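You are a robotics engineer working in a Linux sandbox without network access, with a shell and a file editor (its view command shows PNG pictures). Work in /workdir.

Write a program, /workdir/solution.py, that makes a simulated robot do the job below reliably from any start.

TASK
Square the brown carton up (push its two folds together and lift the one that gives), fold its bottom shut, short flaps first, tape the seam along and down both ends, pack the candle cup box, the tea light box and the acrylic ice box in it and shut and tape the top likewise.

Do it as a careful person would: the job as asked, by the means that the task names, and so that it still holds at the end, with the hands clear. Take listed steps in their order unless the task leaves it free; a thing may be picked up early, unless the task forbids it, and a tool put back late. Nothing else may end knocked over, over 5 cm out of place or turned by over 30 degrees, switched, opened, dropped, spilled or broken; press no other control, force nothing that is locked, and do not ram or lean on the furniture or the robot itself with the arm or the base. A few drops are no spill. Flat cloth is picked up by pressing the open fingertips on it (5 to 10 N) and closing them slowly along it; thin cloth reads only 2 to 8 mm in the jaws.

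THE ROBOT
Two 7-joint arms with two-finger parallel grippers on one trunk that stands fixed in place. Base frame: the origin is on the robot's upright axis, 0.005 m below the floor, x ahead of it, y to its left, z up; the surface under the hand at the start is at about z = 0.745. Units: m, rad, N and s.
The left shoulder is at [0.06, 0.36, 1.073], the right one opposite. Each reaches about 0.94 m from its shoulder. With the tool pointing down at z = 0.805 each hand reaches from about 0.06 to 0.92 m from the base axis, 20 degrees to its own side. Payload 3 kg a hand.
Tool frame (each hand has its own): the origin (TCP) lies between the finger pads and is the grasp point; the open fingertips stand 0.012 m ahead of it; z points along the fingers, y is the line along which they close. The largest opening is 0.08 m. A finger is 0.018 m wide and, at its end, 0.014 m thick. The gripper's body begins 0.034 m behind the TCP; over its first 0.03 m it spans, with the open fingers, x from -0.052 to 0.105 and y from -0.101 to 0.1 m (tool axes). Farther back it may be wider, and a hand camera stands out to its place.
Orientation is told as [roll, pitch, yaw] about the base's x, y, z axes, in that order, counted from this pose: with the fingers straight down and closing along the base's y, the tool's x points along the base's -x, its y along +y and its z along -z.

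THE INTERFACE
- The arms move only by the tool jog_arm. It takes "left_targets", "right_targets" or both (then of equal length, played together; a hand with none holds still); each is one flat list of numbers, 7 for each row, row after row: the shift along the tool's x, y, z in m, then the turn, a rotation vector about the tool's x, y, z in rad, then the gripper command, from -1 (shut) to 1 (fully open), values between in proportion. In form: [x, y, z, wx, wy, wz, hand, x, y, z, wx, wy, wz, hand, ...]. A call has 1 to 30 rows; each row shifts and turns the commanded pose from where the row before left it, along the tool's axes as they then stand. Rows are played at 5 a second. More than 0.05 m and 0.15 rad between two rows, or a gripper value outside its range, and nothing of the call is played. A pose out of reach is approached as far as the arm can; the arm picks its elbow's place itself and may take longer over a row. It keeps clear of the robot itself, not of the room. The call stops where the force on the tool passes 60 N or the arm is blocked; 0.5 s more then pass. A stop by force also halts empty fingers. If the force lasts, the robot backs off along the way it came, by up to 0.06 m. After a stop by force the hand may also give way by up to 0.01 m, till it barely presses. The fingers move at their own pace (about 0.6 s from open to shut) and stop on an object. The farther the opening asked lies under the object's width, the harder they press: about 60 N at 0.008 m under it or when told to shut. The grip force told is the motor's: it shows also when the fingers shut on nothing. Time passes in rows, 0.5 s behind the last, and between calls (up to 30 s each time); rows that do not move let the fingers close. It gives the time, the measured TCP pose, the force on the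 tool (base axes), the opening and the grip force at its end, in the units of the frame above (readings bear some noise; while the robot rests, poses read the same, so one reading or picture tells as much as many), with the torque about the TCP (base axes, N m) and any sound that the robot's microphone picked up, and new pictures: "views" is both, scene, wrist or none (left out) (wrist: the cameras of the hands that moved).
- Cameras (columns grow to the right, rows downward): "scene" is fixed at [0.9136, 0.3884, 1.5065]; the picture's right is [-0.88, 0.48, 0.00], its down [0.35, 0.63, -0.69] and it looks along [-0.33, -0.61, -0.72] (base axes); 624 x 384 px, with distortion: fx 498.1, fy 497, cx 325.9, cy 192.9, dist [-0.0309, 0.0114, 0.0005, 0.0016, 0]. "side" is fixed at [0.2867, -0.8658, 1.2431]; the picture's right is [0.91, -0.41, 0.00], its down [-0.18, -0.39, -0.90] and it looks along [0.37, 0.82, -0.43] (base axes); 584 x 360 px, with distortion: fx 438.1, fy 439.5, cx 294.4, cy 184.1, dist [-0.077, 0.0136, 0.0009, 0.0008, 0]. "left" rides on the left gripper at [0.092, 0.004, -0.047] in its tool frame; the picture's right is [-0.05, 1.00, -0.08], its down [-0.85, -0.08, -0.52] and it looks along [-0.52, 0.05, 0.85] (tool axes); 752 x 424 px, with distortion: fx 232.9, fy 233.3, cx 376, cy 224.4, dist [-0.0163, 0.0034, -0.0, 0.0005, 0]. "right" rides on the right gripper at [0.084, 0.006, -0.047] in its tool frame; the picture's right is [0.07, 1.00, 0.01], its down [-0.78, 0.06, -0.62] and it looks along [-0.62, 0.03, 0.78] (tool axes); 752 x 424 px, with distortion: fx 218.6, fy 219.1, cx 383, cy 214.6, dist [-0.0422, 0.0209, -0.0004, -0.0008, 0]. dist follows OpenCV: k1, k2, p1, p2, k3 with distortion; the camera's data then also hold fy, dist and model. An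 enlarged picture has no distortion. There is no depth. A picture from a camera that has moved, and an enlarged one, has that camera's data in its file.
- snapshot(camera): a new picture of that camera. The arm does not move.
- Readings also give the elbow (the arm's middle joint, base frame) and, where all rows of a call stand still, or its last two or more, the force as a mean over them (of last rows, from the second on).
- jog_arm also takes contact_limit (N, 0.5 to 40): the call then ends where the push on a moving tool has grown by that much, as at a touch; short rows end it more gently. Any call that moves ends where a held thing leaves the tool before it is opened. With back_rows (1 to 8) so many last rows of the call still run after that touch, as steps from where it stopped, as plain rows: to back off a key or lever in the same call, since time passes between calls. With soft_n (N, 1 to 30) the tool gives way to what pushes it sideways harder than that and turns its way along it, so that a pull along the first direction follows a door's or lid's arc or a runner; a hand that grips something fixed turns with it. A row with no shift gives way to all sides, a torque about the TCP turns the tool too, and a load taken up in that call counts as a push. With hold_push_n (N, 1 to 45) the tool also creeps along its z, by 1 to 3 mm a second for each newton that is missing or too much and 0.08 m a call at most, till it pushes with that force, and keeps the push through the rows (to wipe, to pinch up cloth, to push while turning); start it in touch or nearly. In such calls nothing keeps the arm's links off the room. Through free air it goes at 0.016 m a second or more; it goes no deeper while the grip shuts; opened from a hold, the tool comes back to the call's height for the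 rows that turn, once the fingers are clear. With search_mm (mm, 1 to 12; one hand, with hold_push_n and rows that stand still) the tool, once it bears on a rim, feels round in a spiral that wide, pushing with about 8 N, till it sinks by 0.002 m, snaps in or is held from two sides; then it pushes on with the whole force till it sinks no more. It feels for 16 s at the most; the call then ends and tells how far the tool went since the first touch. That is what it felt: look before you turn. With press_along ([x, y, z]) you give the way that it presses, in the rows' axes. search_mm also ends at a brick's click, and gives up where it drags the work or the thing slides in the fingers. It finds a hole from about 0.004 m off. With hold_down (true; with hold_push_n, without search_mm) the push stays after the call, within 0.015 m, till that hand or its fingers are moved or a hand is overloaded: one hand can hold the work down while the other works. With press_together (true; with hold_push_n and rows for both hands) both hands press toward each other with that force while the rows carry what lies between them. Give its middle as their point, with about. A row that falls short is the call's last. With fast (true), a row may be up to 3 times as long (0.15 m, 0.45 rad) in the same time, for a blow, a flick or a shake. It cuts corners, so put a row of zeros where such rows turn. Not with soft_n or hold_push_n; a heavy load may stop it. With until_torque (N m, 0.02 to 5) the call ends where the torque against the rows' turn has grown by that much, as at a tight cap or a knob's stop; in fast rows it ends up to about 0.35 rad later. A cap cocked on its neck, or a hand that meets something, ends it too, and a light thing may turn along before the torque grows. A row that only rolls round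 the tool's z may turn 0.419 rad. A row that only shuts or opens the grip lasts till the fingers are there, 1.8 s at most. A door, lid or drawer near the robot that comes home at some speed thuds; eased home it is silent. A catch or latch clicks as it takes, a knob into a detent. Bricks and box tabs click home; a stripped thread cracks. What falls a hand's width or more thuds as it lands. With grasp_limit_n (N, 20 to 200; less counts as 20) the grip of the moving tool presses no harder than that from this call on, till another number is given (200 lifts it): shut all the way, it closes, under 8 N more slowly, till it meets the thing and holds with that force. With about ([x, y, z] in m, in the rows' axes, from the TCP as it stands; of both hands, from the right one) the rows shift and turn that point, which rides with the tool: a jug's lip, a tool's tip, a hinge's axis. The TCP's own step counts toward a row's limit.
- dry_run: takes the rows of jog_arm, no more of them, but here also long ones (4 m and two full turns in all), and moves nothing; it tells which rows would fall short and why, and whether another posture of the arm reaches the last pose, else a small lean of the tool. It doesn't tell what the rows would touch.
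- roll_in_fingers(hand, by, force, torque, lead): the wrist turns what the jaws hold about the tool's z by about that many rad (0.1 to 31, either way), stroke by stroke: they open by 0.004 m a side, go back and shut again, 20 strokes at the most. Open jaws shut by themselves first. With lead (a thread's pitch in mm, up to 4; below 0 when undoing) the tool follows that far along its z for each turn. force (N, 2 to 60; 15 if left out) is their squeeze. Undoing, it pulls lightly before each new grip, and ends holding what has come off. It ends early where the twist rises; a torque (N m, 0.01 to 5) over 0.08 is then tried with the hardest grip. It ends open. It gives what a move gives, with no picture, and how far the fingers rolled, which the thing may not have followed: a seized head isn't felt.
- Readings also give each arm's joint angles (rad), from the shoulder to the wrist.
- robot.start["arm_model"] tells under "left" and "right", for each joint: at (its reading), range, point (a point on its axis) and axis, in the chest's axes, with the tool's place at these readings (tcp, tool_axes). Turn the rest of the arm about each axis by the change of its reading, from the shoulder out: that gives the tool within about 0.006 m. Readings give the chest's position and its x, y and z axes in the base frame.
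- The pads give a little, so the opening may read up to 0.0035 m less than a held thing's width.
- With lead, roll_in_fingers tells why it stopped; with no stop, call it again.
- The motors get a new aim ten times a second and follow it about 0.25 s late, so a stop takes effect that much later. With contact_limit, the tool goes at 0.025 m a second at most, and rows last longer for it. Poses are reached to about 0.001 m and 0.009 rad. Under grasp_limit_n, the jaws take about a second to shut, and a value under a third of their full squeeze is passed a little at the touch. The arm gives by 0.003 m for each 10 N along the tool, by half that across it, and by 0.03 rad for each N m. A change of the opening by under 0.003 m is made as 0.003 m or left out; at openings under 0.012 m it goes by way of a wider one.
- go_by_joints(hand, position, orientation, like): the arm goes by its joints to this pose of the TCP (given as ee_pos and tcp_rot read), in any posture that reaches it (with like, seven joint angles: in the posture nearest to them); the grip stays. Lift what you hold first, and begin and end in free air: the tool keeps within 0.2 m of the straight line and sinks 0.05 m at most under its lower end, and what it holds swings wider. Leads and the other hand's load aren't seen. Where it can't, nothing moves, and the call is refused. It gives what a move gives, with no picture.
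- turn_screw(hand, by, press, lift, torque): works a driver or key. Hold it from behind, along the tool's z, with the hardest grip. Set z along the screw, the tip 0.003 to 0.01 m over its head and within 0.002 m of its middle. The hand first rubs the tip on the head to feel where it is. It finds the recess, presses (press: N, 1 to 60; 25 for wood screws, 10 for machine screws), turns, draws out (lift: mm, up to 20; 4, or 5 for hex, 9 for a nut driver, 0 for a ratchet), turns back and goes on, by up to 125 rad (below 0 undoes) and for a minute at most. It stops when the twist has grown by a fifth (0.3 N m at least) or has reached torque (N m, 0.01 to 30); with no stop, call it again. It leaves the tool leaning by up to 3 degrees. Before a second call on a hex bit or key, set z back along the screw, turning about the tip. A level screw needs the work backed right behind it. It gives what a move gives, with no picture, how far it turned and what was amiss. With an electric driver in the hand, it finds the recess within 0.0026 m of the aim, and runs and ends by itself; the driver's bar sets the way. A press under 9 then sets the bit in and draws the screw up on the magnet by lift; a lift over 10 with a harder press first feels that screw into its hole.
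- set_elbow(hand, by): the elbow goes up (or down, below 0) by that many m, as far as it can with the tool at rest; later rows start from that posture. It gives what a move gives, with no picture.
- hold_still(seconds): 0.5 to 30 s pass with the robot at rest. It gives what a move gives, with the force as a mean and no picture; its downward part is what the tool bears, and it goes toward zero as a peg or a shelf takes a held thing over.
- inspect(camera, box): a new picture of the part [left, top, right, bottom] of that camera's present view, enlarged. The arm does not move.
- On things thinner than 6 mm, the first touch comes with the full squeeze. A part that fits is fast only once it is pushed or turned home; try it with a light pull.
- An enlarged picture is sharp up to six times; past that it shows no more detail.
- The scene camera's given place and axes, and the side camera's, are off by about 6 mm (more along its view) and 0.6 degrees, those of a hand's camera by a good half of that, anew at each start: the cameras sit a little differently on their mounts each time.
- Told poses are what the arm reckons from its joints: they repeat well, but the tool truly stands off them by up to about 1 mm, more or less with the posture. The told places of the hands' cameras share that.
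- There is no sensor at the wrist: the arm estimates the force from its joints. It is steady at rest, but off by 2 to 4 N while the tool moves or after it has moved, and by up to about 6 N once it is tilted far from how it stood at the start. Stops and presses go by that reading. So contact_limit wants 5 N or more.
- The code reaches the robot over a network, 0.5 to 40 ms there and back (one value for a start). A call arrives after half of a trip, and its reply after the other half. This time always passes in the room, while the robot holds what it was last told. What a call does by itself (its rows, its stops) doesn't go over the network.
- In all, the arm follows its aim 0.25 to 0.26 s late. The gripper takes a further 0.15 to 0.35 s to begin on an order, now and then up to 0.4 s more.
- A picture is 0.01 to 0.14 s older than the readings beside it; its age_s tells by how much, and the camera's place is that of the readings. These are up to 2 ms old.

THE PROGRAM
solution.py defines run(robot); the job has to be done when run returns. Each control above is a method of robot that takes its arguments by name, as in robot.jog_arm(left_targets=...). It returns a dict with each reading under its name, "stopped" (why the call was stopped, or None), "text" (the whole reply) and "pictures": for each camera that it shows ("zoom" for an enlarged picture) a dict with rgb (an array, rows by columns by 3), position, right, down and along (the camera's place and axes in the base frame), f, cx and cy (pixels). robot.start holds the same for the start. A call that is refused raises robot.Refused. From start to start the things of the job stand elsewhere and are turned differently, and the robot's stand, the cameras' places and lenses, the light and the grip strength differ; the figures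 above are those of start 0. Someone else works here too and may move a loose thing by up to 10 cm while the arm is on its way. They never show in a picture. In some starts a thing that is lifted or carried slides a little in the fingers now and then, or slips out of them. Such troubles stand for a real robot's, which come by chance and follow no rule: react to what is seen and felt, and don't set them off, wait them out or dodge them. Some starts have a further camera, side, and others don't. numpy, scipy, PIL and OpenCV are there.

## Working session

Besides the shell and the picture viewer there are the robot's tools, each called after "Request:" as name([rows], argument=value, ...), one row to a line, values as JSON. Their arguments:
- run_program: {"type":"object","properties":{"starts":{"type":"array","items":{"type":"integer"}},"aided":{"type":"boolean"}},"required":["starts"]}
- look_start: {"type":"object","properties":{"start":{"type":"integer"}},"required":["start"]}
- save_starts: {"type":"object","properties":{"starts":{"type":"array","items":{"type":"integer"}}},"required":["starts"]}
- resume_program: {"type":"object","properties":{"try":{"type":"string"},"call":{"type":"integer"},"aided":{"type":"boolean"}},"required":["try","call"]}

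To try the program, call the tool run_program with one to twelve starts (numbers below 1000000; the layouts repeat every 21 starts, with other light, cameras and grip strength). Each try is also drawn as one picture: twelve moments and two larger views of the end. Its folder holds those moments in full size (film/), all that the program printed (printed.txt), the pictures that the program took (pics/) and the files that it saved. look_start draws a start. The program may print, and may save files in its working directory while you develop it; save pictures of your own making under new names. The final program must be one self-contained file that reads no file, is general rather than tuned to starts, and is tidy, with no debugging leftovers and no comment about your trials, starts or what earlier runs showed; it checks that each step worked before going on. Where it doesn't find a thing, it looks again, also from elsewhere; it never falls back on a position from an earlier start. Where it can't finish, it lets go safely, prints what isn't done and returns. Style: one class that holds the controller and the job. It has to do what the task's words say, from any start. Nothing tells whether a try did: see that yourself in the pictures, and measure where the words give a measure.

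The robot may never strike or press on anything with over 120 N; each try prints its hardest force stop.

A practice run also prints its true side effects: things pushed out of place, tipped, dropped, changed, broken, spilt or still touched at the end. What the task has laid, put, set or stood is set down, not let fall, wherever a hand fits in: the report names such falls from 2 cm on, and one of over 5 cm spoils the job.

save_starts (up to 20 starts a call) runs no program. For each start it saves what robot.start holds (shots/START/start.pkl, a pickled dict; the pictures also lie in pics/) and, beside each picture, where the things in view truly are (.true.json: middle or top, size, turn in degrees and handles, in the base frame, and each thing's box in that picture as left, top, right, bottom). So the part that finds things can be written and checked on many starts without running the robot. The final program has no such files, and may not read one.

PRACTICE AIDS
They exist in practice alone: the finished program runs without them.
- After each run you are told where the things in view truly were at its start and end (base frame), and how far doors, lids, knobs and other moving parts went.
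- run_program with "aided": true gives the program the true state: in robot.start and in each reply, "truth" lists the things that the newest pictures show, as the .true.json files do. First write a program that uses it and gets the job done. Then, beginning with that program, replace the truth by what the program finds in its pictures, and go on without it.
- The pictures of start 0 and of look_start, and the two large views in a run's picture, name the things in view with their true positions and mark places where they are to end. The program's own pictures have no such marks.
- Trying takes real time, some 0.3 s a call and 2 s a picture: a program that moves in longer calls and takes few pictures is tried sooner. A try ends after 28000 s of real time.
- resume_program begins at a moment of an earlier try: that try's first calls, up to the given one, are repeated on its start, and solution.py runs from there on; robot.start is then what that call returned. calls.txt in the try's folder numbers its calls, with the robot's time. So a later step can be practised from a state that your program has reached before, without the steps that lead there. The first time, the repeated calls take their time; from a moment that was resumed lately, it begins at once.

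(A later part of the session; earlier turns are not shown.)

Request:
run_program(starts=[188,189,190,191,192,193,194,195,196,197,198,205])

```text
start 188: the program ran to its end; ended at 1626 s after 615 calls; force stops 0; side effects: none; picture: runs/139_start188/film.png
truly, at the start (base frame, m): brown carton middle [0.649, -0.272, 0.749], turned -33.0 degrees; candle cup box middle [0.785, -0.097, 0.768], turned 63.0 degrees; brown carton inside top [0.625, -0.309, 0.818], turned -33.0 degrees; tea light box middle [0.602, 0.026, 0.766], turned -42.0 degrees; acrylic ice box middle [0.423, -0.028, 0.767], turned 81.0 degrees; brown carton left bottom flap middle [0.582, -0.324, 0.755], turned to 0.0 degrees (shut 90.0, open 0.0); brown carton front bottom flap middle [0.603, -0.343, 0.749], turned to 0.0 degrees (shut 90.0, open 0.0); brown carton left wall middle [0.626, -0.257, 0.755], turned to 2.0 degrees (shut 90.0, open 0.0); brown carton back bottom flap middle [0.715, -0.417, 0.758], turned to 0.0 degrees (shut 90.0, open 0.0); brown carton left top flap middle [0.671, -0.189, 0.755], turned to 0.0 degrees (shut 90.0, open 0.0); brown carton right bottom flap middle [0.741, -0.429, 0.751], turned to -0.0 degrees (shut 90.0, open 0.0); brown carton front top flap middle [0.696, -0.201, 0.749], turned to 0.0 degrees (shut 90.0, open 0.0); brown carton back wall middle [0.762, -0.346, 0.758], turned to 178.0 degrees (shut 90.0, open 0.0)
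truly, at the end (base frame, m): brown carton middle [0.581, -0.101, 0.8], turned -179.0 degrees; candle cup box middle [0.62, -0.031, 0.775], turned 91.0 degrees; brown carton inside top [0.58, -0.032, 0.755], turned -179.0 degrees; tea light box middle [0.538, -0.031, 0.773], turned 91.0 degrees; acrylic ice box middle [0.604, -0.03, 0.816], turned -89.0 degrees
truly, parts that move: brown carton left bottom flap turns from 90 (shut) to 0 (open) degrees: 0 at the start, -23.1 to 115 on the way, 89.7 at the end; brown carton front bottom flap turns from 90 (shut) to 0 (open) degrees: 0 at the start, -0.4 to 90.4 on the way, 90 at the end; brown carton left wall turns from 90 (shut) to 0 (open) degrees: 2 at the start, 2 to 134.3 on the way, 89.8 at the end; brown carton back bottom flap turns from 90 (shut) to 0 (open) degrees: 0 at the start, -31.4 to 90.3 on the way, 90 at the end; brown carton left top flap turns from 90 (shut) to 0 (open) degrees: 0 at the start, -53.4 to 90 on the way, 89.8 at the end; brown carton right bottom flap turns from 90 (shut) to 0 (open) degrees: -0 at the start, -26.3 to 113.2 on the way, 89.7 at the end; brown carton front top flap turns from 90 (shut) to 0 (open) degrees: 0 at the start, -52.8 to 90 on the way, 90 at the end; brown carton back wall turns from 90 (shut) to 0 (open) degrees: 178 at the start, 45.7 to 178 on the way, 90.2 at the end
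Trouble: the tape gun has been moved
Trouble: the tape gun has been moved
Trouble: the tape gun has been moved
Trouble: the tape gun has been moved
Trouble: the tape gun has been moved
Trouble: the tape gun has been moved
Trouble: the tape gun has been moved
Trouble: the tape gun has been moved
Trouble: the tape gun has been moved
Trouble: the tape gun has been moved
Stopped (the tape gun has been moved). Not done: putting the tape gun back, and all that follows it.

start 189: the program ran to its end; ended at 1275 s after 483 calls; force stops 0; side effects: none; picture: runs/139_start189/film.png
truly, at the start (base frame, m): brown carton middle [0.578, -0.151, 0.747], turned -114.0 degrees; candle cup box middle [0.765, 0.006, 0.766], turned -137.0 degrees; brown carton inside top [0.537, -0.133, 0.816], turned -114.0 degrees; tea light box middle [0.529, 0.085, 0.764], turned 107.0 degrees; acrylic ice box middle [0.431, 0.057, 0.765], turned -87.0 degrees; brown carton back wall middle [0.523, -0.275, 0.755], turned to 178.0 degrees (shut 90.0, open 0.0); brown carton right wall middle [0.512, -0.3, 0.749], turned to 2.0 degrees (shut 90.0, open 0.0); brown carton back bottom flap middle [0.445, -0.241, 0.755], turned to 0.0 degrees (shut 90.0, open 0.0); brown carton right bottom flap middle [0.438, -0.267, 0.749], turned to -0.0 degrees (shut 90.0, open 0.0); brown carton back top flap middle [0.601, -0.309, 0.755], turned to 0.0 degrees (shut 90.0, open 0.0); brown carton right top flap middle [0.587, -0.333, 0.749], turned to -0.0 degrees (shut 90.0, open 0.0); red tape gun middle [0.661, -0.464, 0.774], turned 61.0 degrees; brown carton front bottom flap middle [0.5, -0.117, 0.747], turned to 0.0 degrees (shut 90.0, open 0.0); brown carton left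 wall middle [0.589, -0.126, 0.753], turned to 2.0 degrees (shut 90.0, open 0.0); brown carton front top flap middle [0.655, -0.185, 0.747], turned to 0.0 degrees (shut 90.0, open 0.0); brown carton left bottom flap middle [0.514, -0.093, 0.753], turned to 0.0 degrees (shut 90.0, open 0.0)
truly, at the end (base frame, m): brown carton middle [0.565, -0.085, 0.797], turned -180.0 degrees; candle cup box middle [0.604, -0.015, 0.773], turned -89.0 degrees; tea light box middle [0.521, -0.017, 0.771], turned -89.0 degrees; acrylic ice box middle [0.585, -0.016, 0.814], turned -89.0 degrees; red tape gun middle [0.661, -0.462, 0.774], turned 61.0 degrees
truly, parts that move: brown carton back wall turns from 90 (shut) to 0 (open) degrees: 178 at the start, 46.1 to 178 on the way, 91.7 at the end; brown carton right wall turns from 90 (shut) to 0 (open) degrees: 2 at the start, 2 to 133.9 on the way, 88.3 at the end; brown carton back bottom flap turns from 90 (shut) to 0 (open) degrees: 0 at the start, -29.4 to 90.3 on the way, 90 at the end; brown carton right bottom flap turns from 90 (shut) to 0 (open) degrees: -0 at the start, -24 to 111.5 on the way, 89.7 at the end; brown carton back top flap turns from 90 (shut) to 0 (open) degrees: 0 at the start, -54.3 to 90.4 on the way, 90.4 at the end; brown carton right top flap turns from 90 (shut) to 0 (open) degrees: -0 at the start, -60.7 to 90 on the way, 90 at the end; brown carton front bottom flap turns from 90 (shut) to 0 (open) degrees: 0 at the start, -0.4 to 90.4 on the way, 90 at the end; brown carton left wall turns from 90 (shut) to 0 (open) degrees: 2 at the start, 2 to 133.9 on the way, 88.3 at the end
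The carton is packed, shut and taped.

start 190: the program ran to its end; ended at 1413 s after 532 calls; force stops 0; side effects: none; picture: runs/139_start190/film.png
truly, at the start (base frame, m): brown carton middle [0.579, -0.194, 0.749], turned -60.0 degrees; candle cup box middle [0.466, -0.067, 0.769], turned 30.0 degrees; brown carton inside top [0.54, -0.216, 0.819], turned -60.0 degrees; tea light box middle [0.59, 0.057, 0.767], turned 138.0 degrees; acrylic ice box middle [0.683, -0.035, 0.768], turned 132.0 degrees; brown carton left bottom flap middle [0.495, -0.211, 0.756], turned to 0.0 degrees (shut 90.0, open 0.0); brown carton front bottom flap middle [0.505, -0.237, 0.749], turned to 0.0 degrees (shut 90.0, open 0.0); brown carton back bottom flap middle [0.574, -0.353, 0.758], turned to 0.0 degrees (shut 90.0, open 0.0); brown carton left wall middle [0.565, -0.17, 0.756], turned to 2.0 degrees (shut 90.0, open 0.0); brown carton right bottom flap middle [0.591, -0.375, 0.752], turned to -0.0 degrees (shut 90.0, open 0.0); brown carton back wall middle [0.647, -0.31, 0.758], turned to 178.0 degrees (shut 90.0, open 0.0); brown carton right wall middle [0.661, -0.334, 0.752], turned to 2.0 degrees (shut 90.0, open 0.0); brown carton left top flap middle [0.635, -0.129, 0.756], turned to 0.0 degrees (shut 90.0, open 0.0); brown carton front top flap middle [0.652, -0.151, 0.749], turned to 0.0 degrees (shut 90.0, open 0.0); brown carton back top flap middle [0.72, -0.267, 0.758], turned to 0.0 degrees (shut 90.0, open 0.0); brown carton right top flap middle [0.731, -0.293, 0.752], turned to -0.0 degrees (shut 90.0, open 0.0)
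truly, at the end (base frame, m): brown carton middle [0.579, -0.103, 0.8], turned -179.0 degrees; candle cup box middle [0.618, -0.032, 0.776], turned 91.0 degrees; brown carton inside top [0.578, -0.033, 0.755], turned -179.0 degrees; tea light box middle [0.537, -0.033, 0.774], turned -89.0 degrees; acrylic ice box middle [0.602, -0.033, 0.817], turned -89.0 degrees
truly, parts that move: brown carton left bottom flap turns from 90 (shut) to 0 (open) degrees: 0 at the start, -23.5 to 117.5 on the way, 89.7 at the end; brown carton front bottom flap turns from 90 (shut) to 0 (open) degrees: 0 at the start, 0 to 90.4 on the way, 90 at the end; brown carton back bottom flap turns from 90 (shut) to 0 (open) degrees: 0 at the start, -29.8 to 90.3 on the way, 90 at the end; brown carton left wall turns from 90 (shut) to 0 (open) degrees: 2 at the start, 2 to 134.5 on the way, 89.5 at the end; brown carton right bottom flap turns from 90 (shut) to 0 (open) degrees: -0 at the start, -26.4 to 117.3 on the way, 89.7 at the end; brown carton back wall turns from 90 (shut) to 0 (open) degrees: 178 at the start, 45.5 to 178 on the way, 90.5 at the end; brown carton right wall turns from 90 (shut) to 0 (open) degrees: 2 at the start, 2 to 134.5 on the way, 89.5 at the end; brown carton left top flap turns from 90 (shut) to 0 (open) degrees: 0 at the start, -54.1 to 92.8 on the way, 89.9 at the end
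Trouble: stopped in row 4 (right hand): the held thing left the tool; the commanded pose is now the measured one
The carton is packed, shut and taped.

start 191: the program ran to its end; ended at 1515 s after 576 calls; force stops 0; side effects: none; picture: runs/139_start191/film.png
truly, at the start (base frame, m): brown carton middle [0.657, -0.168, 0.742], turned -73.0 degrees; candle cup box middle [0.78, -0.039, 0.761], turned 122.0 degrees; brown carton inside top [0.614, -0.181, 0.811], turned -73.0 degrees; tea light box middle [0.46, -0.009, 0.759], turned 114.0 degrees; acrylic ice box middle [0.708, 0.13, 0.76], turned 111.0 degrees; brown carton back bottom flap middle [0.614, -0.322, 0.75], turned to 0.0 degrees (shut 90.0, open 0.0); brown carton right bottom flap middle [0.626, -0.347, 0.744], turned to -0.0 degrees (shut 90.0, open 0.0); brown carton front bottom flap middle [0.575, -0.193, 0.742], turned to 0.0 degrees (shut 90.0, open 0.0); brown carton left bottom flap middle [0.571, -0.165, 0.748], turned to 0.0 degrees (shut 90.0, open 0.0); brown carton back wall middle [0.696, -0.298, 0.75], turned to 178.0 degrees (shut 90.0, open 0.0); brown carton right wall middle [0.704, -0.324, 0.744], turned to 2.0 degrees (shut 90.0, open 0.0); brown carton left wall middle [0.649, -0.142, 0.748], turned to 2.0 degrees (shut 90.0, open 0.0); brown carton back top flap middle [0.777, -0.273, 0.75], turned to 0.0 degrees (shut 90.0, open 0.0); brown carton right top flap middle [0.781, -0.301, 0.744], turned to -0.0 degrees (shut 90.0, open 0.0); brown carton front top flap middle [0.738, -0.144, 0.742], turned to 0.0 degrees (shut 90.0, open 0.0); brown carton left top flap middle [0.727, -0.119, 0.748], turned to 0.0 degrees (shut 90.0, open 0.0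)
truly, at the end (base frame, m): brown carton middle [0.611, -0.087, 0.792], turned -180.0 degrees; candle cup box middle [0.654, -0.026, 0.768], turned -88.0 degrees; brown carton inside top [0.611, -0.018, 0.748], turned -180.0 degrees; tea light box middle [0.574, -0.023, 0.766], turned -89.0 degrees; acrylic ice box middle [0.636, -0.024, 0.809], turned 92.0 degrees
truly, parts that move: brown carton back bottom flap turns from 90 (shut) to 0 (open) degrees: 0 at the start, -16.9 to 90.3 on the way, 90 at the end; brown carton right bottom flap turns from 90 (shut) to 0 (open) degrees: -0 at the start, -26.4 to 116 on the way, 89.7 at the end; brown carton front bottom flap turns from 90 (shut) to 0 (open) degrees: 0 at the start, -0.1 to 90.4 on the way, 90 at the end; brown carton left bottom flap turns from 90 (shut) to 0 (open) degrees: 0 at the start, -24.6 to 116.5 on the way, 89.7 at the end; brown carton back wall turns from 90 (shut) to 0 (open) degrees: 178 at the start, 45 to 178 on the way, 90.5 at the end; brown carton right wall turns from 90 (shut) to 0 (open) degrees: 2 at the start, 2 to 135 on the way, 89.5 at the end; brown carton left wall turns from 90 (shut) to 0 (open) degrees: 2 at the start, 2 to 135 on the way, 89.5 at the end; brown carton back top flap turns from 90 (shut) to 0 (open) degrees: 0 at the start, -54 to 90.1 on the way, 90.1 at the end
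Trouble: the acrylic ice box has been moved
The carton is packed, shut and taped.

start 192: the program ran to its end; ended at 1381 s after 515 calls; force stops 0; side effects: none; picture: runs/139_start192/film.png
truly, at the start (base frame, m): brown carton middle [0.666, -0.001, 0.737], turned -74.0 degrees; candle cup box middle [0.448, 0.035, 0.756], turned -32.0 degrees; brown carton inside top [0.623, -0.014, 0.806], turned -74.0 degrees; tea light box middle [0.461, 0.11, 0.754], turned -38.0 degrees; acrylic ice box middle [0.575, 0.15, 0.755], turned -140.0 degrees; brown carton back bottom flap middle [0.622, -0.155, 0.746], turned to 0.0 degrees (shut 90.0, open 0.0); brown carton right bottom flap middle [0.634, -0.18, 0.739], turned to -0.0 degrees (shut 90.0, open 0.0); brown carton back wall middle [0.704, -0.131, 0.746], turned to 178.0 degrees (shut 90.0, open 0.0); leaflet middle [0.879, 0.177, 0.868], turned -68.0 degrees; brown carton right wall middle [0.712, -0.157, 0.739], turned to 2.0 degrees (shut 90.0, open 0.0); brown carton front bottom flap middle [0.584, -0.025, 0.737], turned to 0.0 degrees (shut 90.0, open 0.0); brown carton left bottom flap middle [0.58, 0.002, 0.743], turned to 0.0 degrees (shut 90.0, open 0.0); brown carton left top flap middle [0.736, 0.048, 0.743], turned to 0.0 degrees (shut 90.0, open 0.0); brown carton left wall middle [0.658, 0.025, 0.743], turned to 2.0 degrees (shut 90.0, open 0.0); brown carton right top flap middle [0.79, -0.134, 0.739], turned to -0.0 degrees (shut 90.0, open 0.0); brown carton back top flap middle [0.785, -0.106, 0.746], turned to 0.0 degrees (shut 90.0, open 0.0)
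truly, at the end (base frame, m): brown carton middle [0.567, -0.092, 0.788], turned -178.0 degrees; candle cup box middle [0.604, -0.019, 0.763], turned 92.0 degrees; brown carton inside top [0.565, -0.023, 0.743], turned -178.0 degrees; tea light box middle [0.524, -0.024, 0.761], turned 92.0 degrees; acrylic ice box middle [0.588, -0.023, 0.804], turned -88.0 degrees; door lever middle [0.745, 0.785, 1.016], turned to -0.0 degrees (shut 0.0, open 40.0)
truly, parts that move: brown carton back bottom flap turns from 90 (shut) to 0 (open) degrees: 0 at the start, -14.4 to 90.3 on the way, 90 at the end; brown carton right bottom flap turns from 90 (shut) to 0 (open) degrees: -0 at the start, -23.1 to 116.7 on the way, 89.7 at the end; brown carton back wall turns from 90 (shut) to 0 (open) degrees: 178 at the start, 45.2 to 178 on the way, 91.5 at the end; brown carton right wall turns from 90 (shut) to 0 (open) degrees: 2 at the start, 2 to 134.8 on the way, 88.5 at the end; brown carton front bottom flap turns from 90 (shut) to 0 (open) degrees: 0 at the start, -0.2 to 90.4 on the way, 90 at the end; brown carton left bottom flap turns from 90 (shut) to 0 (open) degrees: 0 at the start, -25.9 to 112.9 on the way, 89.7 at the end; brown carton left top flap turns from 90 (shut) to 0 (open) degrees: 0 at the start, -54.4 to 90.2 on the way, 89.8 at the end; brown carton left wall turns from 90 (shut) to 0 (open) degrees: 2 at the start, 2 to 134.8 on the way, 88.5 at the end
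The carton is packed, shut and taped.

start 193: the program ran to its end; ended at 1424 s after 547 calls; force stops 0; side effects: none; picture: runs/139_start193/film.png
truly, at the start (base frame, m): brown carton middle [0.67, -0.178, 0.747], turned -64.0 degrees; candle cup box middle [0.432, 0.028, 0.766], turned 99.0 degrees; brown carton inside top [0.63, -0.197, 0.816], turned -64.0 degrees; tea light box middle [0.557, 0.047, 0.764], turned -57.0 degrees; acrylic ice box middle [0.694, 0.132, 0.765], turned -83.0 degrees; brown carton left bottom flap middle [0.585, -0.189, 0.753], turned to 0.0 degrees (shut 90.0, open 0.0); brown carton front bottom flap middle [0.594, -0.215, 0.747], turned to 0.0 degrees (shut 90.0, open 0.0); brown carton back bottom flap middle [0.653, -0.336, 0.755], turned to 0.0 degrees (shut 90.0, open 0.0); brown carton left top flap middle [0.731, -0.117, 0.753], turned to 0.0 degrees (shut 90.0, open 0.0); brown carton right bottom flap middle [0.669, -0.359, 0.749], turned to -0.0 degrees (shut 90.0, open 0.0); brown carton left wall middle [0.658, -0.153, 0.753], turned to 2.0 degrees (shut 90.0, open 0.0); brown carton front top flap middle [0.747, -0.14, 0.747], turned to 0.0 degrees (shut 90.0, open 0.0); brown carton back wall middle [0.73, -0.299, 0.755], turned to 178.0 degrees (shut 90.0, open 0.0); brown carton right wall middle [0.742, -0.324, 0.749], turned to 2.0 degrees (shut 90.0, open 0.0)
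truly, at the end (base frame, m): brown carton middle [0.564, -0.086, 0.797], turned -179.0 degrees; candle cup box middle [0.603, -0.016, 0.773], turned 92.0 degrees; brown carton inside top [0.564, -0.017, 0.753], turned -179.0 degrees; tea light box middle [0.521, -0.017, 0.771], turned 91.0 degrees; acrylic ice box middle [0.587, -0.013, 0.814], turned 91.0 degrees; door lever middle [0.808, 0.718, 1.025], turned to -0.0 degrees (shut 0.0, open 40.0)
truly, parts that move: brown carton left bottom flap turns from 90 (shut) to 0 (open) degrees: 0 at the start, -23.3 to 116.4 on the way, 89.7 at the end; brown carton front bottom flap turns from 90 (shut) to 0 (open) degrees: 0 at the start, -0.1 to 90.4 on the way, 90 at the end; brown carton back bottom flap turns from 90 (shut) to 0 (open) degrees: 0 at the start, -32.6 to 90.3 on the way, 90 at the end; brown carton left top flap turns from 90 (shut) to 0 (open) degrees: 0 at the start, -54.1 to 93.1 on the way, 89.8 at the end; brown carton right bottom flap turns from 90 (shut) to 0 (open) degrees: -0 at the start, -27.3 to 116 on the way, 89.7 at the end; brown carton left wall turns from 90 (shut) to 0 (open) degrees: 2 at the start, 2 to 134.4 on the way, 88.5 at the end; brown carton front top flap turns from 90 (shut) to 0 (open) degrees: 0 at the start, -54.2 to 90 on the way, 90 at the end; brown carton back wall turns from 90 (shut) to 0 (open) degrees: 178 at the start, 45.6 to 178 on the way, 91.5 at the end
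The carton is packed, shut and taped.

start 194: the program ran to its end; ended at 1402 s after 527 calls; force stops 2, the hardest at 60 N; side effects: none; picture: runs/139_start194/film.png
truly, at the start (base frame, m): brown carton middle [0.639, -0.043, 0.751], turned -63.0 degrees; candle cup box middle [0.43, 0.059, 0.77], turned -71.0 degrees; brown carton inside top [0.599, -0.064, 0.82], turned -63.0 degrees; tea light box middle [0.501, 0.238, 0.768], turned 143.0 degrees; acrylic ice box middle [0.615, 0.154, 0.769], turned 2.0 degrees; brown carton back bottom flap middle [0.625, -0.202, 0.76], turned to 0.0 degrees (shut 90.0, open 0.0); brown carton right bottom flap middle [0.641, -0.225, 0.754], turned to -0.0 degrees (shut 90.0, open 0.0); brown carton back wall middle [0.701, -0.163, 0.76], turned to 178.0 degrees (shut 90.0, open 0.0); brown carton right wall middle [0.714, -0.188, 0.754], turned to 2.0 degrees (shut 90.0, open 0.0); brown carton front bottom flap middle [0.563, -0.082, 0.751], turned to 0.0 degrees (shut 90.0, open 0.0); brown carton left bottom flap middle [0.554, -0.056, 0.758], turned to 0.0 degrees (shut 90.0, open 0.0); brown carton back top flap middle [0.776, -0.124, 0.76], turned to 0.0 degrees (shut 90.0, open 0.0); brown carton right top flap middle [0.786, -0.15, 0.754], turned to -0.0 degrees (shut 90.0, open 0.0); brown carton left wall middle [0.626, -0.019, 0.758], turned to 2.0 degrees (shut 90.0, open 0.0); red tape gun middle [0.9, -0.262, 0.778], turned 88.0 degrees; brown carton front top flap middle [0.714, -0.004, 0.751], turned to 0.0 degrees (shut 90.0, open 0.0)
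truly, at the end (base frame, m): brown carton middle [0.57, -0.05, 0.802], turned -174.0 degrees; candle cup box middle [0.602, 0.023, 0.778], turned -84.0 degrees; brown carton inside top [0.563, 0.019, 0.757], turned -174.0 degrees; tea light box middle [0.524, 0.013, 0.776], turned -83.0 degrees; acrylic ice box middle [0.59, 0.013, 0.818], turned -84.0 degrees; door lever middle [0.686, 0.846, 1.03], turned to -0.0 degrees (shut 0.0, open 40.0)
truly, parts that move: brown carton back bottom flap turns from 90 (shut) to 0 (open) degrees: 0 at the start, -16.8 to 90.3 on the way, 90 at the end; brown carton right bottom flap turns from 90 (shut) to 0 (open) degrees: -0 at the start, -25.4 to 113.9 on the way, 89.7 at the end; brown carton back wall turns from 90 (shut) to 0 (open) degrees: 178 at the start, 45 to 178 on the way, 90.2 at the end; brown carton right wall turns from 90 (shut) to 0 (open) degrees: 2 at the start, 2 to 135 on the way, 89.8 at the end; brown carton front bottom flap turns from 90 (shut) to 0 (open) degrees: 0 at the start, -0.8 to 90.4 on the way, 90 at the end; brown carton left bottom flap turns from 90 (shut) to 0 (open) degrees: 0 at the start, -23.9 to 116.4 on the way, 89.7 at the end; brown carton back top flap turns from 90 (shut) to 0 (open) degrees: 0 at the start, -54.3 to 90.2 on the way, 90.2 at the end; brown carton right top flap turns from 90 (shut) to 0 (open) degrees: -0 at the start, -56.6 to 91.6 on the way, 89.8 at the end
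Trouble: stopped in row 7 (right hand): the force on the tool passed its limit at 60 N (the readings are from after the stop); the commanded pose is now the measured one
The carton is packed, shut and taped.

start 195: the program ran to its end; ended at 1467 s after 548 calls; force stops 0; side effects: none; picture: runs/139_start195/film.png
truly, at the start (base frame, m): brown carton middle [0.605, -0.138, 0.734], turned -36.0 degrees; candle cup box middle [0.533, 0.09, 0.753], turned 37.0 degrees; brown carton inside top [0.579, -0.174, 0.803], turned -36.0 degrees; tea light box middle [0.478, -0.012, 0.751], turned 136.0 degrees; acrylic ice box middle [0.624, 0.16, 0.752], turned 144.0 degrees; brown carton left top flap middle [0.631, -0.056, 0.741], turned to 0.0 degrees (shut 90.0, open 0.0); brown carton front top flap middle [0.655, -0.069, 0.734], turned to 0.0 degrees (shut 90.0, open 0.0); brown carton left wall middle [0.583, -0.121, 0.741], turned to 2.0 degrees (shut 90.0, open 0.0); brown carton left bottom flap middle [0.535, -0.187, 0.741], turned to 0.0 degrees (shut 90.0, open 0.0); brown carton front bottom flap middle [0.555, -0.206, 0.734], turned to 0.0 degrees (shut 90.0, open 0.0); brown carton back bottom flap middle [0.664, -0.286, 0.743], turned to 0.0 degrees (shut 90.0, open 0.0); brown carton right bottom flap middle [0.689, -0.299, 0.737], turned to -0.0 degrees (shut 90.0, open 0.0); brown carton back wall middle [0.714, -0.217, 0.743], turned to 178.0 degrees (shut 90.0, open 0.0); leaflet middle [0.9, 0.114, 0.865], turned -67.0 degrees; brown carton back top flap middle [0.765, -0.148, 0.743], turned to 0.0 degrees (shut 90.0, open 0.0)
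truly, at the end (base frame, m): brown carton middle [0.564, -0.083, 0.785], turned -180.0 degrees; candle cup box middle [0.602, -0.018, 0.761], turned -90.0 degrees; brown carton inside top [0.564, -0.013, 0.74], turned -180.0 degrees; tea light box middle [0.522, -0.018, 0.759], turned -89.0 degrees; acrylic ice box middle [0.587, -0.023, 0.801], turned 91.0 degrees; door lever middle [0.778, 0.694, 1.013], turned to -0.0 degrees (shut 0.0, open 40.0); door middle [0.614, 0.932, 0.992], turned to 0.0 degrees (shut 0.0, open 100.0)
truly, parts that move: brown carton left top flap turns from 90 (shut) to 0 (open) degrees: 0 at the start, -53.8 to 92.6 on the way, 89.9 at the end; brown carton front top flap turns from 90 (shut) to 0 (open) degrees: 0 at the start, -54.1 to 90.1 on the way, 90 at the end; brown carton left wall turns from 90 (shut) to 0 (open) degrees: 2 at the start, 2 to 133.7 on the way, 88.1 at the end; brown carton left bottom flap turns from 90 (shut) to 0 (open) degrees: 0 at the start, -23.1 to 115.5 on the way, 89.7 at the end; brown carton front bottom flap turns from 90 (shut) to 0 (open) degrees: 0 at the start, -0.1 to 90.4 on the way, 90 at the end; brown carton back bottom flap turns from 90 (shut) to 0 (open) degrees: 0 at the start, -29.6 to 90.3 on the way, 90 at the end; brown carton right bottom flap turns from 90 (shut) to 0 (open) degrees: -0 at the start, -26.9 to 114.8 on the way, 89.7 at the end; brown carton back wall turns from 90 (shut) to 0 (open) degrees: 178 at the start, 46.3 to 178 on the way, 91.9 at the end
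Trouble: stopped in row 4 (right hand): the held thing left the tool; the commanded pose is now the measured one
The carton is packed, shut and taped.

start 196: the program ran to its end; ended at 1520 s after 581 calls; force stops 0; side effects: none; picture: runs/139_start196/film.png
truly, at the start (base frame, m): brown carton middle [0.714, -0.282, 0.748], turned -66.0 degrees; candle cup box middle [0.505, -0.096, 0.767], turned 165.0 degrees; brown carton inside top [0.673, -0.299, 0.817], turned -66.0 degrees; tea light box middle [0.653, -0.095, 0.765], turned -59.0 degrees; acrylic ice box middle [0.788, -0.052, 0.766], turned 101.0 degrees; brown carton left bottom flap middle [0.628, -0.289, 0.754], turned to 0.0 degrees (shut 90.0, open 0.0); brown carton front bottom flap middle [0.636, -0.316, 0.748], turned to 0.0 degrees (shut 90.0, open 0.0); brown carton back bottom flap middle [0.689, -0.439, 0.757], turned to 0.0 degrees (shut 90.0, open 0.0); brown carton left wall middle [0.703, -0.256, 0.754], turned to 2.0 degrees (shut 90.0, open 0.0); brown carton right bottom flap middle [0.704, -0.463, 0.751], turned to -0.0 degrees (shut 90.0, open 0.0); brown carton left top flap middle [0.777, -0.224, 0.754], turned to 0.0 degrees (shut 90.0, open 0.0); brown carton back wall middle [0.767, -0.405, 0.757], turned to 178.0 degrees (shut 90.0, open 0.0); brown carton front top flap middle [0.792, -0.248, 0.748], turned to 0.0 degrees (shut 90.0, open 0.0)
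truly, at the end (base frame, m): brown carton middle [0.627, -0.196, 0.799], turned -180.0 degrees; candle cup box middle [0.667, -0.136, 0.774], turned 91.0 degrees; tea light box middle [0.586, -0.131, 0.772], turned -91.0 degrees; acrylic ice box middle [0.651, -0.132, 0.815], turned -90.0 degrees
truly, parts that move: brown carton left bottom flap turns from 90 (shut) to 0 (open) degrees: 0 at the start, -25 to 114.4 on the way, 89.7 at the end; brown carton front bottom flap turns from 90 (shut) to 0 (open) degrees: 0 at the start, -0.3 to 90.4 on the way, 90 at the end; brown carton back bottom flap turns from 90 (shut) to 0 (open) degrees: 0 at the start, -16.6 to 90.3 on the way, 90 at the end; brown carton left wall turns from 90 (shut) to 0 (open) degrees: 2 at the start, 2 to 135 on the way, 89.8 at the end; brown carton right bottom flap turns from 90 (shut) to 0 (open) degrees: -0 at the start, -24.3 to 114.8 on the way, 89.7 at the end; brown carton left top flap turns from 90 (shut) to 0 (open) degrees: 0 at the start, -54.2 to 90.5 on the way, 89.8 at the end; brown carton back wall turns from 90 (shut) to 0 (open) degrees: 178 at the start, 45 to 178 on the way, 90.2 at the end; brown carton front top flap turns from 90 (shut) to 0 (open) degrees: 0 at the start, -54.1 to 90.3 on the way, 90 at the end
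The carton is packed, shut and taped.

start 197: the program ran to its end; ended at 1712 s after 629 calls; force stops 5, the hardest at 60 N; side effects: none; picture: runs/139_start197/film.png
truly, at the start (base frame, m): brown carton middle [0.636, -0.215, 0.737], turned -44.0 degrees; candle cup box middle [0.482, -0.029, 0.756], turned -85.0 degrees; brown carton inside top [0.605, -0.247, 0.806], turned -44.0 degrees; tea light box middle [0.668, 0.029, 0.754], turned 157.0 degrees; acrylic ice box middle [0.658, 0.188, 0.755], turned -68.0 degrees; brown carton left bottom flap middle [0.56, -0.254, 0.743], turned to 0.0 degrees (shut 90.0, open 0.0); brown carton front bottom flap middle [0.577, -0.276, 0.737], turned to 0.0 degrees (shut 90.0, open 0.0); brown carton left wall middle [0.616, -0.196, 0.743], turned to 2.0 degrees (shut 90.0, open 0.0); brown carton back bottom flap middle [0.674, -0.37, 0.745], turned to 0.0 degrees (shut 90.0, open 0.0); brown carton right bottom flap middle [0.697, -0.386, 0.739], turned to -0.0 degrees (shut 90.0, open 0.0); brown carton back wall middle [0.733, -0.308, 0.745], turned to 178.0 degrees (shut 90.0, open 0.0); brown carton left top flap middle [0.673, -0.137, 0.743], turned to 0.0 degrees (shut 90.0, open 0.0); brown carton right wall middle [0.754, -0.328, 0.739], turned to 2.0 degrees (shut 90.0, open 0.0); brown carton front top flap middle [0.695, -0.154, 0.737], turned to 0.0 degrees (shut 90.0, open 0.0); brown carton back top flap middle [0.792, -0.247, 0.745], turned to 0.0 degrees (shut 90.0, open 0.0); brown carton right top flap middle [0.81, -0.269, 0.739], turned to -0.0 degrees (shut 90.0, open 0.0)
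truly, at the end (base frame, m): brown carton middle [0.537, -0.069, 0.787], turned -179.0 degrees; candle cup box middle [0.576, -0.003, 0.763], turned -89.0 degrees; brown carton inside top [0.536, 0.0, 0.743], turned -179.0 degrees; tea light box middle [0.494, -0.002, 0.761], turned 94.0 degrees; acrylic ice box middle [0.559, -0.002, 0.804], turned -88.0 degrees; door middle [0.522, 0.958, 0.994], turned to 0.0 degrees (shut 0.0, open 100.0)
truly, parts that move: brown carton left bottom flap turns from 90 (shut) to 0 (open) degrees: 0 at the start, -25.2 to 116.2 on the way, 89.7 at the end; brown carton front bottom flap turns from 90 (shut) to 0 (open) degrees: 0 at the start, -10.6 to 90.4 on the way, 90 at the end; brown carton left wall turns from 90 (shut) to 0 (open) degrees: 2 at the start, 2 to 135 on the way, 87.1 at the end; brown carton back bottom flap turns from 90 (shut) to 0 (open) degrees: 0 at the start, -19.5 to 90.3 on the way, 90 at the end; brown carton right bottom flap turns from 90 (shut) to 0 (open) degrees: -0 at the start, -25.9 to 115.8 on the way, 89.7 at the end; brown carton back wall turns from 90 (shut) to 0 (open) degrees: 178 at the start, 45 to 178 on the way, 92.9 at the end; brown carton left top flap turns from 90 (shut) to 0 (open) degrees: 0 at the start, -55.1 to 95.1 on the way, 90 at the end; brown carton right wall turns from 90 (shut) to 0 (open) degrees: 2 at the start, 2 to 135 on the way, 87.1 at the end
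Trouble: the carton does not stay square
Trouble: stopped in row 2 (right hand): the force on the tool passed its limit at 60 N (the readings are from after the stop); the commanded pose is now the measured one
Trouble: stopped in row 5 (right hand): the force on the tool passed its limit at 60 N (the readings are from after the stop); the commanded pose is now the measured one
The carton is packed, shut and taped.

start 198: the program ran to its end; ended at 1419 s after 528 calls; force stops 0; side effects: none; picture: runs/139_start198/film.png
truly, at the start (base frame, m): brown carton middle [0.708, -0.217, 0.737], turned -78.0 degrees; candle cup box middle [0.46, -0.111, 0.756], turned 132.0 degrees; brown carton inside top [0.665, -0.226, 0.806], turned -78.0 degrees; tea light box middle [0.517, -0.03, 0.754], turned -67.0 degrees; acrylic ice box middle [0.641, 0.012, 0.755], turned -65.0 degrees; brown carton back bottom flap middle [0.652, -0.366, 0.745], turned to 0.0 degrees (shut 90.0, open 0.0); brown carton right bottom flap middle [0.661, -0.392, 0.739], turned to -0.0 degrees (shut 90.0, open 0.0); brown carton front bottom flap middle [0.625, -0.234, 0.737], turned to 0.0 degrees (shut 90.0, open 0.0); brown carton left bottom flap middle [0.623, -0.206, 0.743], turned to 0.0 degrees (shut 90.0, open 0.0); brown carton back wall middle [0.735, -0.349, 0.745], turned to 178.0 degrees (shut 90.0, open 0.0); brown carton right wall middle [0.741, -0.376, 0.739], turned to 2.0 degrees (shut 90.0, open 0.0); brown carton left wall middle [0.703, -0.19, 0.743], turned to 2.0 degrees (shut 90.0, open 0.0); brown carton back top flap middle [0.818, -0.332, 0.745], turned to 0.0 degrees (shut 90.0, open 0.0); brown carton right top flap middle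 [0.82, -0.36, 0.739], turned to -0.0 degrees (shut 90.0, open 0.0); brown carton front top flap middle [0.792, -0.2, 0.737], turned to 0.0 degrees (shut 90.0, open 0.0); brown carton left top flap middle [0.782, -0.174, 0.743], turned to 0.0 degrees (shut 90.0, open 0.0)
truly, at the end (base frame, m): brown carton middle [0.558, -0.194, 0.787], turned -169.0 degrees; candle cup box middle [0.585, -0.119, 0.763], turned -78.0 degrees; tea light box middle [0.508, -0.135, 0.761], turned 100.0 degrees; acrylic ice box middle [0.569, -0.126, 0.804], turned 101.0 degrees
truly, parts that move: brown carton back bottom flap turns from 90 (shut) to 0 (open) degrees: 0 at the start, -37.3 to 90.3 on the way, 90 at the end; brown carton right bottom flap turns from 90 (shut) to 0 (open) degrees: -0 at the start, -24.4 to 114.9 on the way, 89.7 at the end; brown carton front bottom flap turns from 90 (shut) to 0 (open) degrees: 0 at the start, -0.7 to 90.4 on the way, 90 at the end; brown carton left bottom flap turns from 90 (shut) to 0 (open) degrees: 0 at the start, -25.1 to 116.5 on the way, 89.7 at the end; brown carton back wall turns from 90 (shut) to 0 (open) degrees: 178 at the start, 45 to 178 on the way, 90.1 at the end; brown carton right wall turns from 90 (shut) to 0 (open) degrees: 2 at the start, 2 to 135 on the way, 89.9 at the end; brown carton left wall turns from 90 (shut) to 0 (open) degrees: 2 at the start, 2 to 135 on the way, 89.9 at the end; brown carton back top flap turns from 90 (shut) to 0 (open) degrees: 0 at the start, -54.9 to 90.3 on the way, 90.3 at the end
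The carton is packed, shut and taped.

start 205: the program ran to its end; ended at 1333 s after 496 calls; force stops 0; side effects: none; picture: runs/139_start205/film.png
truly, at the start (base frame, m): brown carton middle [0.633, -0.108, 0.739], turned -49.0 degrees; candle cup box middle [0.797, 0.009, 0.758], turned 81.0 degrees; brown carton inside top [0.599, -0.137, 0.808], turned -49.0 degrees; tea light box middle [0.603, 0.132, 0.756], turned 58.0 degrees; acrylic ice box middle [0.516, 0.178, 0.757], turned 110.0 degrees; brown carton back bottom flap middle [0.656, -0.266, 0.747], turned to 0.0 degrees (shut 90.0, open 0.0); brown carton right bottom flap middle [0.677, -0.284, 0.741], turned to -0.0 degrees (shut 90.0, open 0.0); brown carton back wall middle [0.72, -0.21, 0.747], turned to 178.0 degrees (shut 90.0, open 0.0); brown carton front bottom flap middle [0.568, -0.163, 0.739], turned to 0.0 degrees (shut 90.0, open 0.0); brown carton left bottom flap middle [0.553, -0.14, 0.745], turned to 0.0 degrees (shut 90.0, open 0.0); brown carton left wall middle [0.615, -0.087, 0.745], turned to 2.0 degrees (shut 90.0, open 0.0); red tape gun middle [0.688, -0.446, 0.766], turned -41.0 degrees; brown carton back top flap middle [0.785, -0.155, 0.747], turned to 0.0 degrees (shut 90.0, open 0.0); brown carton front top flap middle [0.697, -0.053, 0.739], turned to 0.0 degrees (shut 90.0, open 0.0); brown carton left top flap middle [0.676, -0.034, 0.745], turned to 0.0 degrees (shut 90.0, open 0.0)
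truly, at the end (base frame, m): brown carton middle [0.611, -0.056, 0.789], turned 180.0 degrees; candle cup box middle [0.65, 0.012, 0.765], turned -87.0 degrees; brown carton inside top [0.611, 0.013, 0.745], turned 180.0 degrees; tea light box middle [0.568, 0.012, 0.763], turned 90.0 degrees; acrylic ice box middle [0.634, 0.013, 0.806], turned -88.0 degrees; red tape gun middle [0.683, -0.443, 0.766], turned -42.0 degrees
truly, parts that move: brown carton back bottom flap turns from 90 (shut) to 0 (open) degrees: 0 at the start, -15.2 to 90.3 on the way, 90 at the end; brown carton right bottom flap turns from 90 (shut) to 0 (open) degrees: -0 at the start, -25.1 to 114.9 on the way, 89.7 at the end; brown carton back wall turns from 90 (shut) to 0 (open) degrees: 178 at the start, 45 to 178 on the way, 91.3 at the end; brown carton front bottom flap turns from 90 (shut) to 0 (open) degrees: 0 at the start, -0.4 to 90.4 on the way, 90 at the end; brown carton left bottom flap turns from 90 (shut) to 0 (open) degrees: 0 at the start, -24.5 to 115.1 on the way, 89.7 at the end; brown carton left wall turns from 90 (shut) to 0 (open) degrees: 2 at the start, 2 to 135 on the way, 88.7 at the end; brown carton back top flap turns from 90 (shut) to 0 (open) degrees: 0 at the start, -53.7 to 90.2 on the way, 90.2 at the end; brown carton front top flap turns from 90 (shut) to 0 (open) degrees: 0 at the start, -53.8 to 90.1 on the way, 90 at the end
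The carton is packed, shut and taped.
```

```bash
cd /workdir && ls runs | tail -14 && cat runs/139_start188/printed.txt | tail -20 && grep -c . runs/139_start188/calls.txt && grep '!!' tmp/p1.txt tmp/p4.txt | head
```

```text
138_start186
138_start187
139_start188
139_start189
139_start190
139_start191
139_start192
139_start193
139_start194
139_start195
139_start196
139_start197
139_start198
139_start205
Trouble: the tape gun has been moved
Trouble: the tape gun has been moved
Trouble: the tape gun has been moved
Trouble: the tape gun has been moved
Trouble: the tape gun has been moved
Trouble: the tape gun has been moved
Trouble: the tape gun has been moved
Trouble: the tape gun has been moved
Trouble: the tape gun has been moved
Trouble: the tape gun has been moved
Stopped (the tape gun has been moved). Not done: putting the tape gun back, and all that follows it.
615
tmp/p4.txt:9 [0.67 0.04] 151 F  tap(drag54 !-10 2cm) !!the tape gun cannot be got at
tmp/p4.txt:29 [ 0.69 -0.15] -82 F  tap FLIP | 1 tap(tow0 !-2 19cm) tap(tow32 4cm) tap(drag22 1cm) tap(drag22 1cm) tap(drag22 1cm) !!the tape gun is not in its place
```

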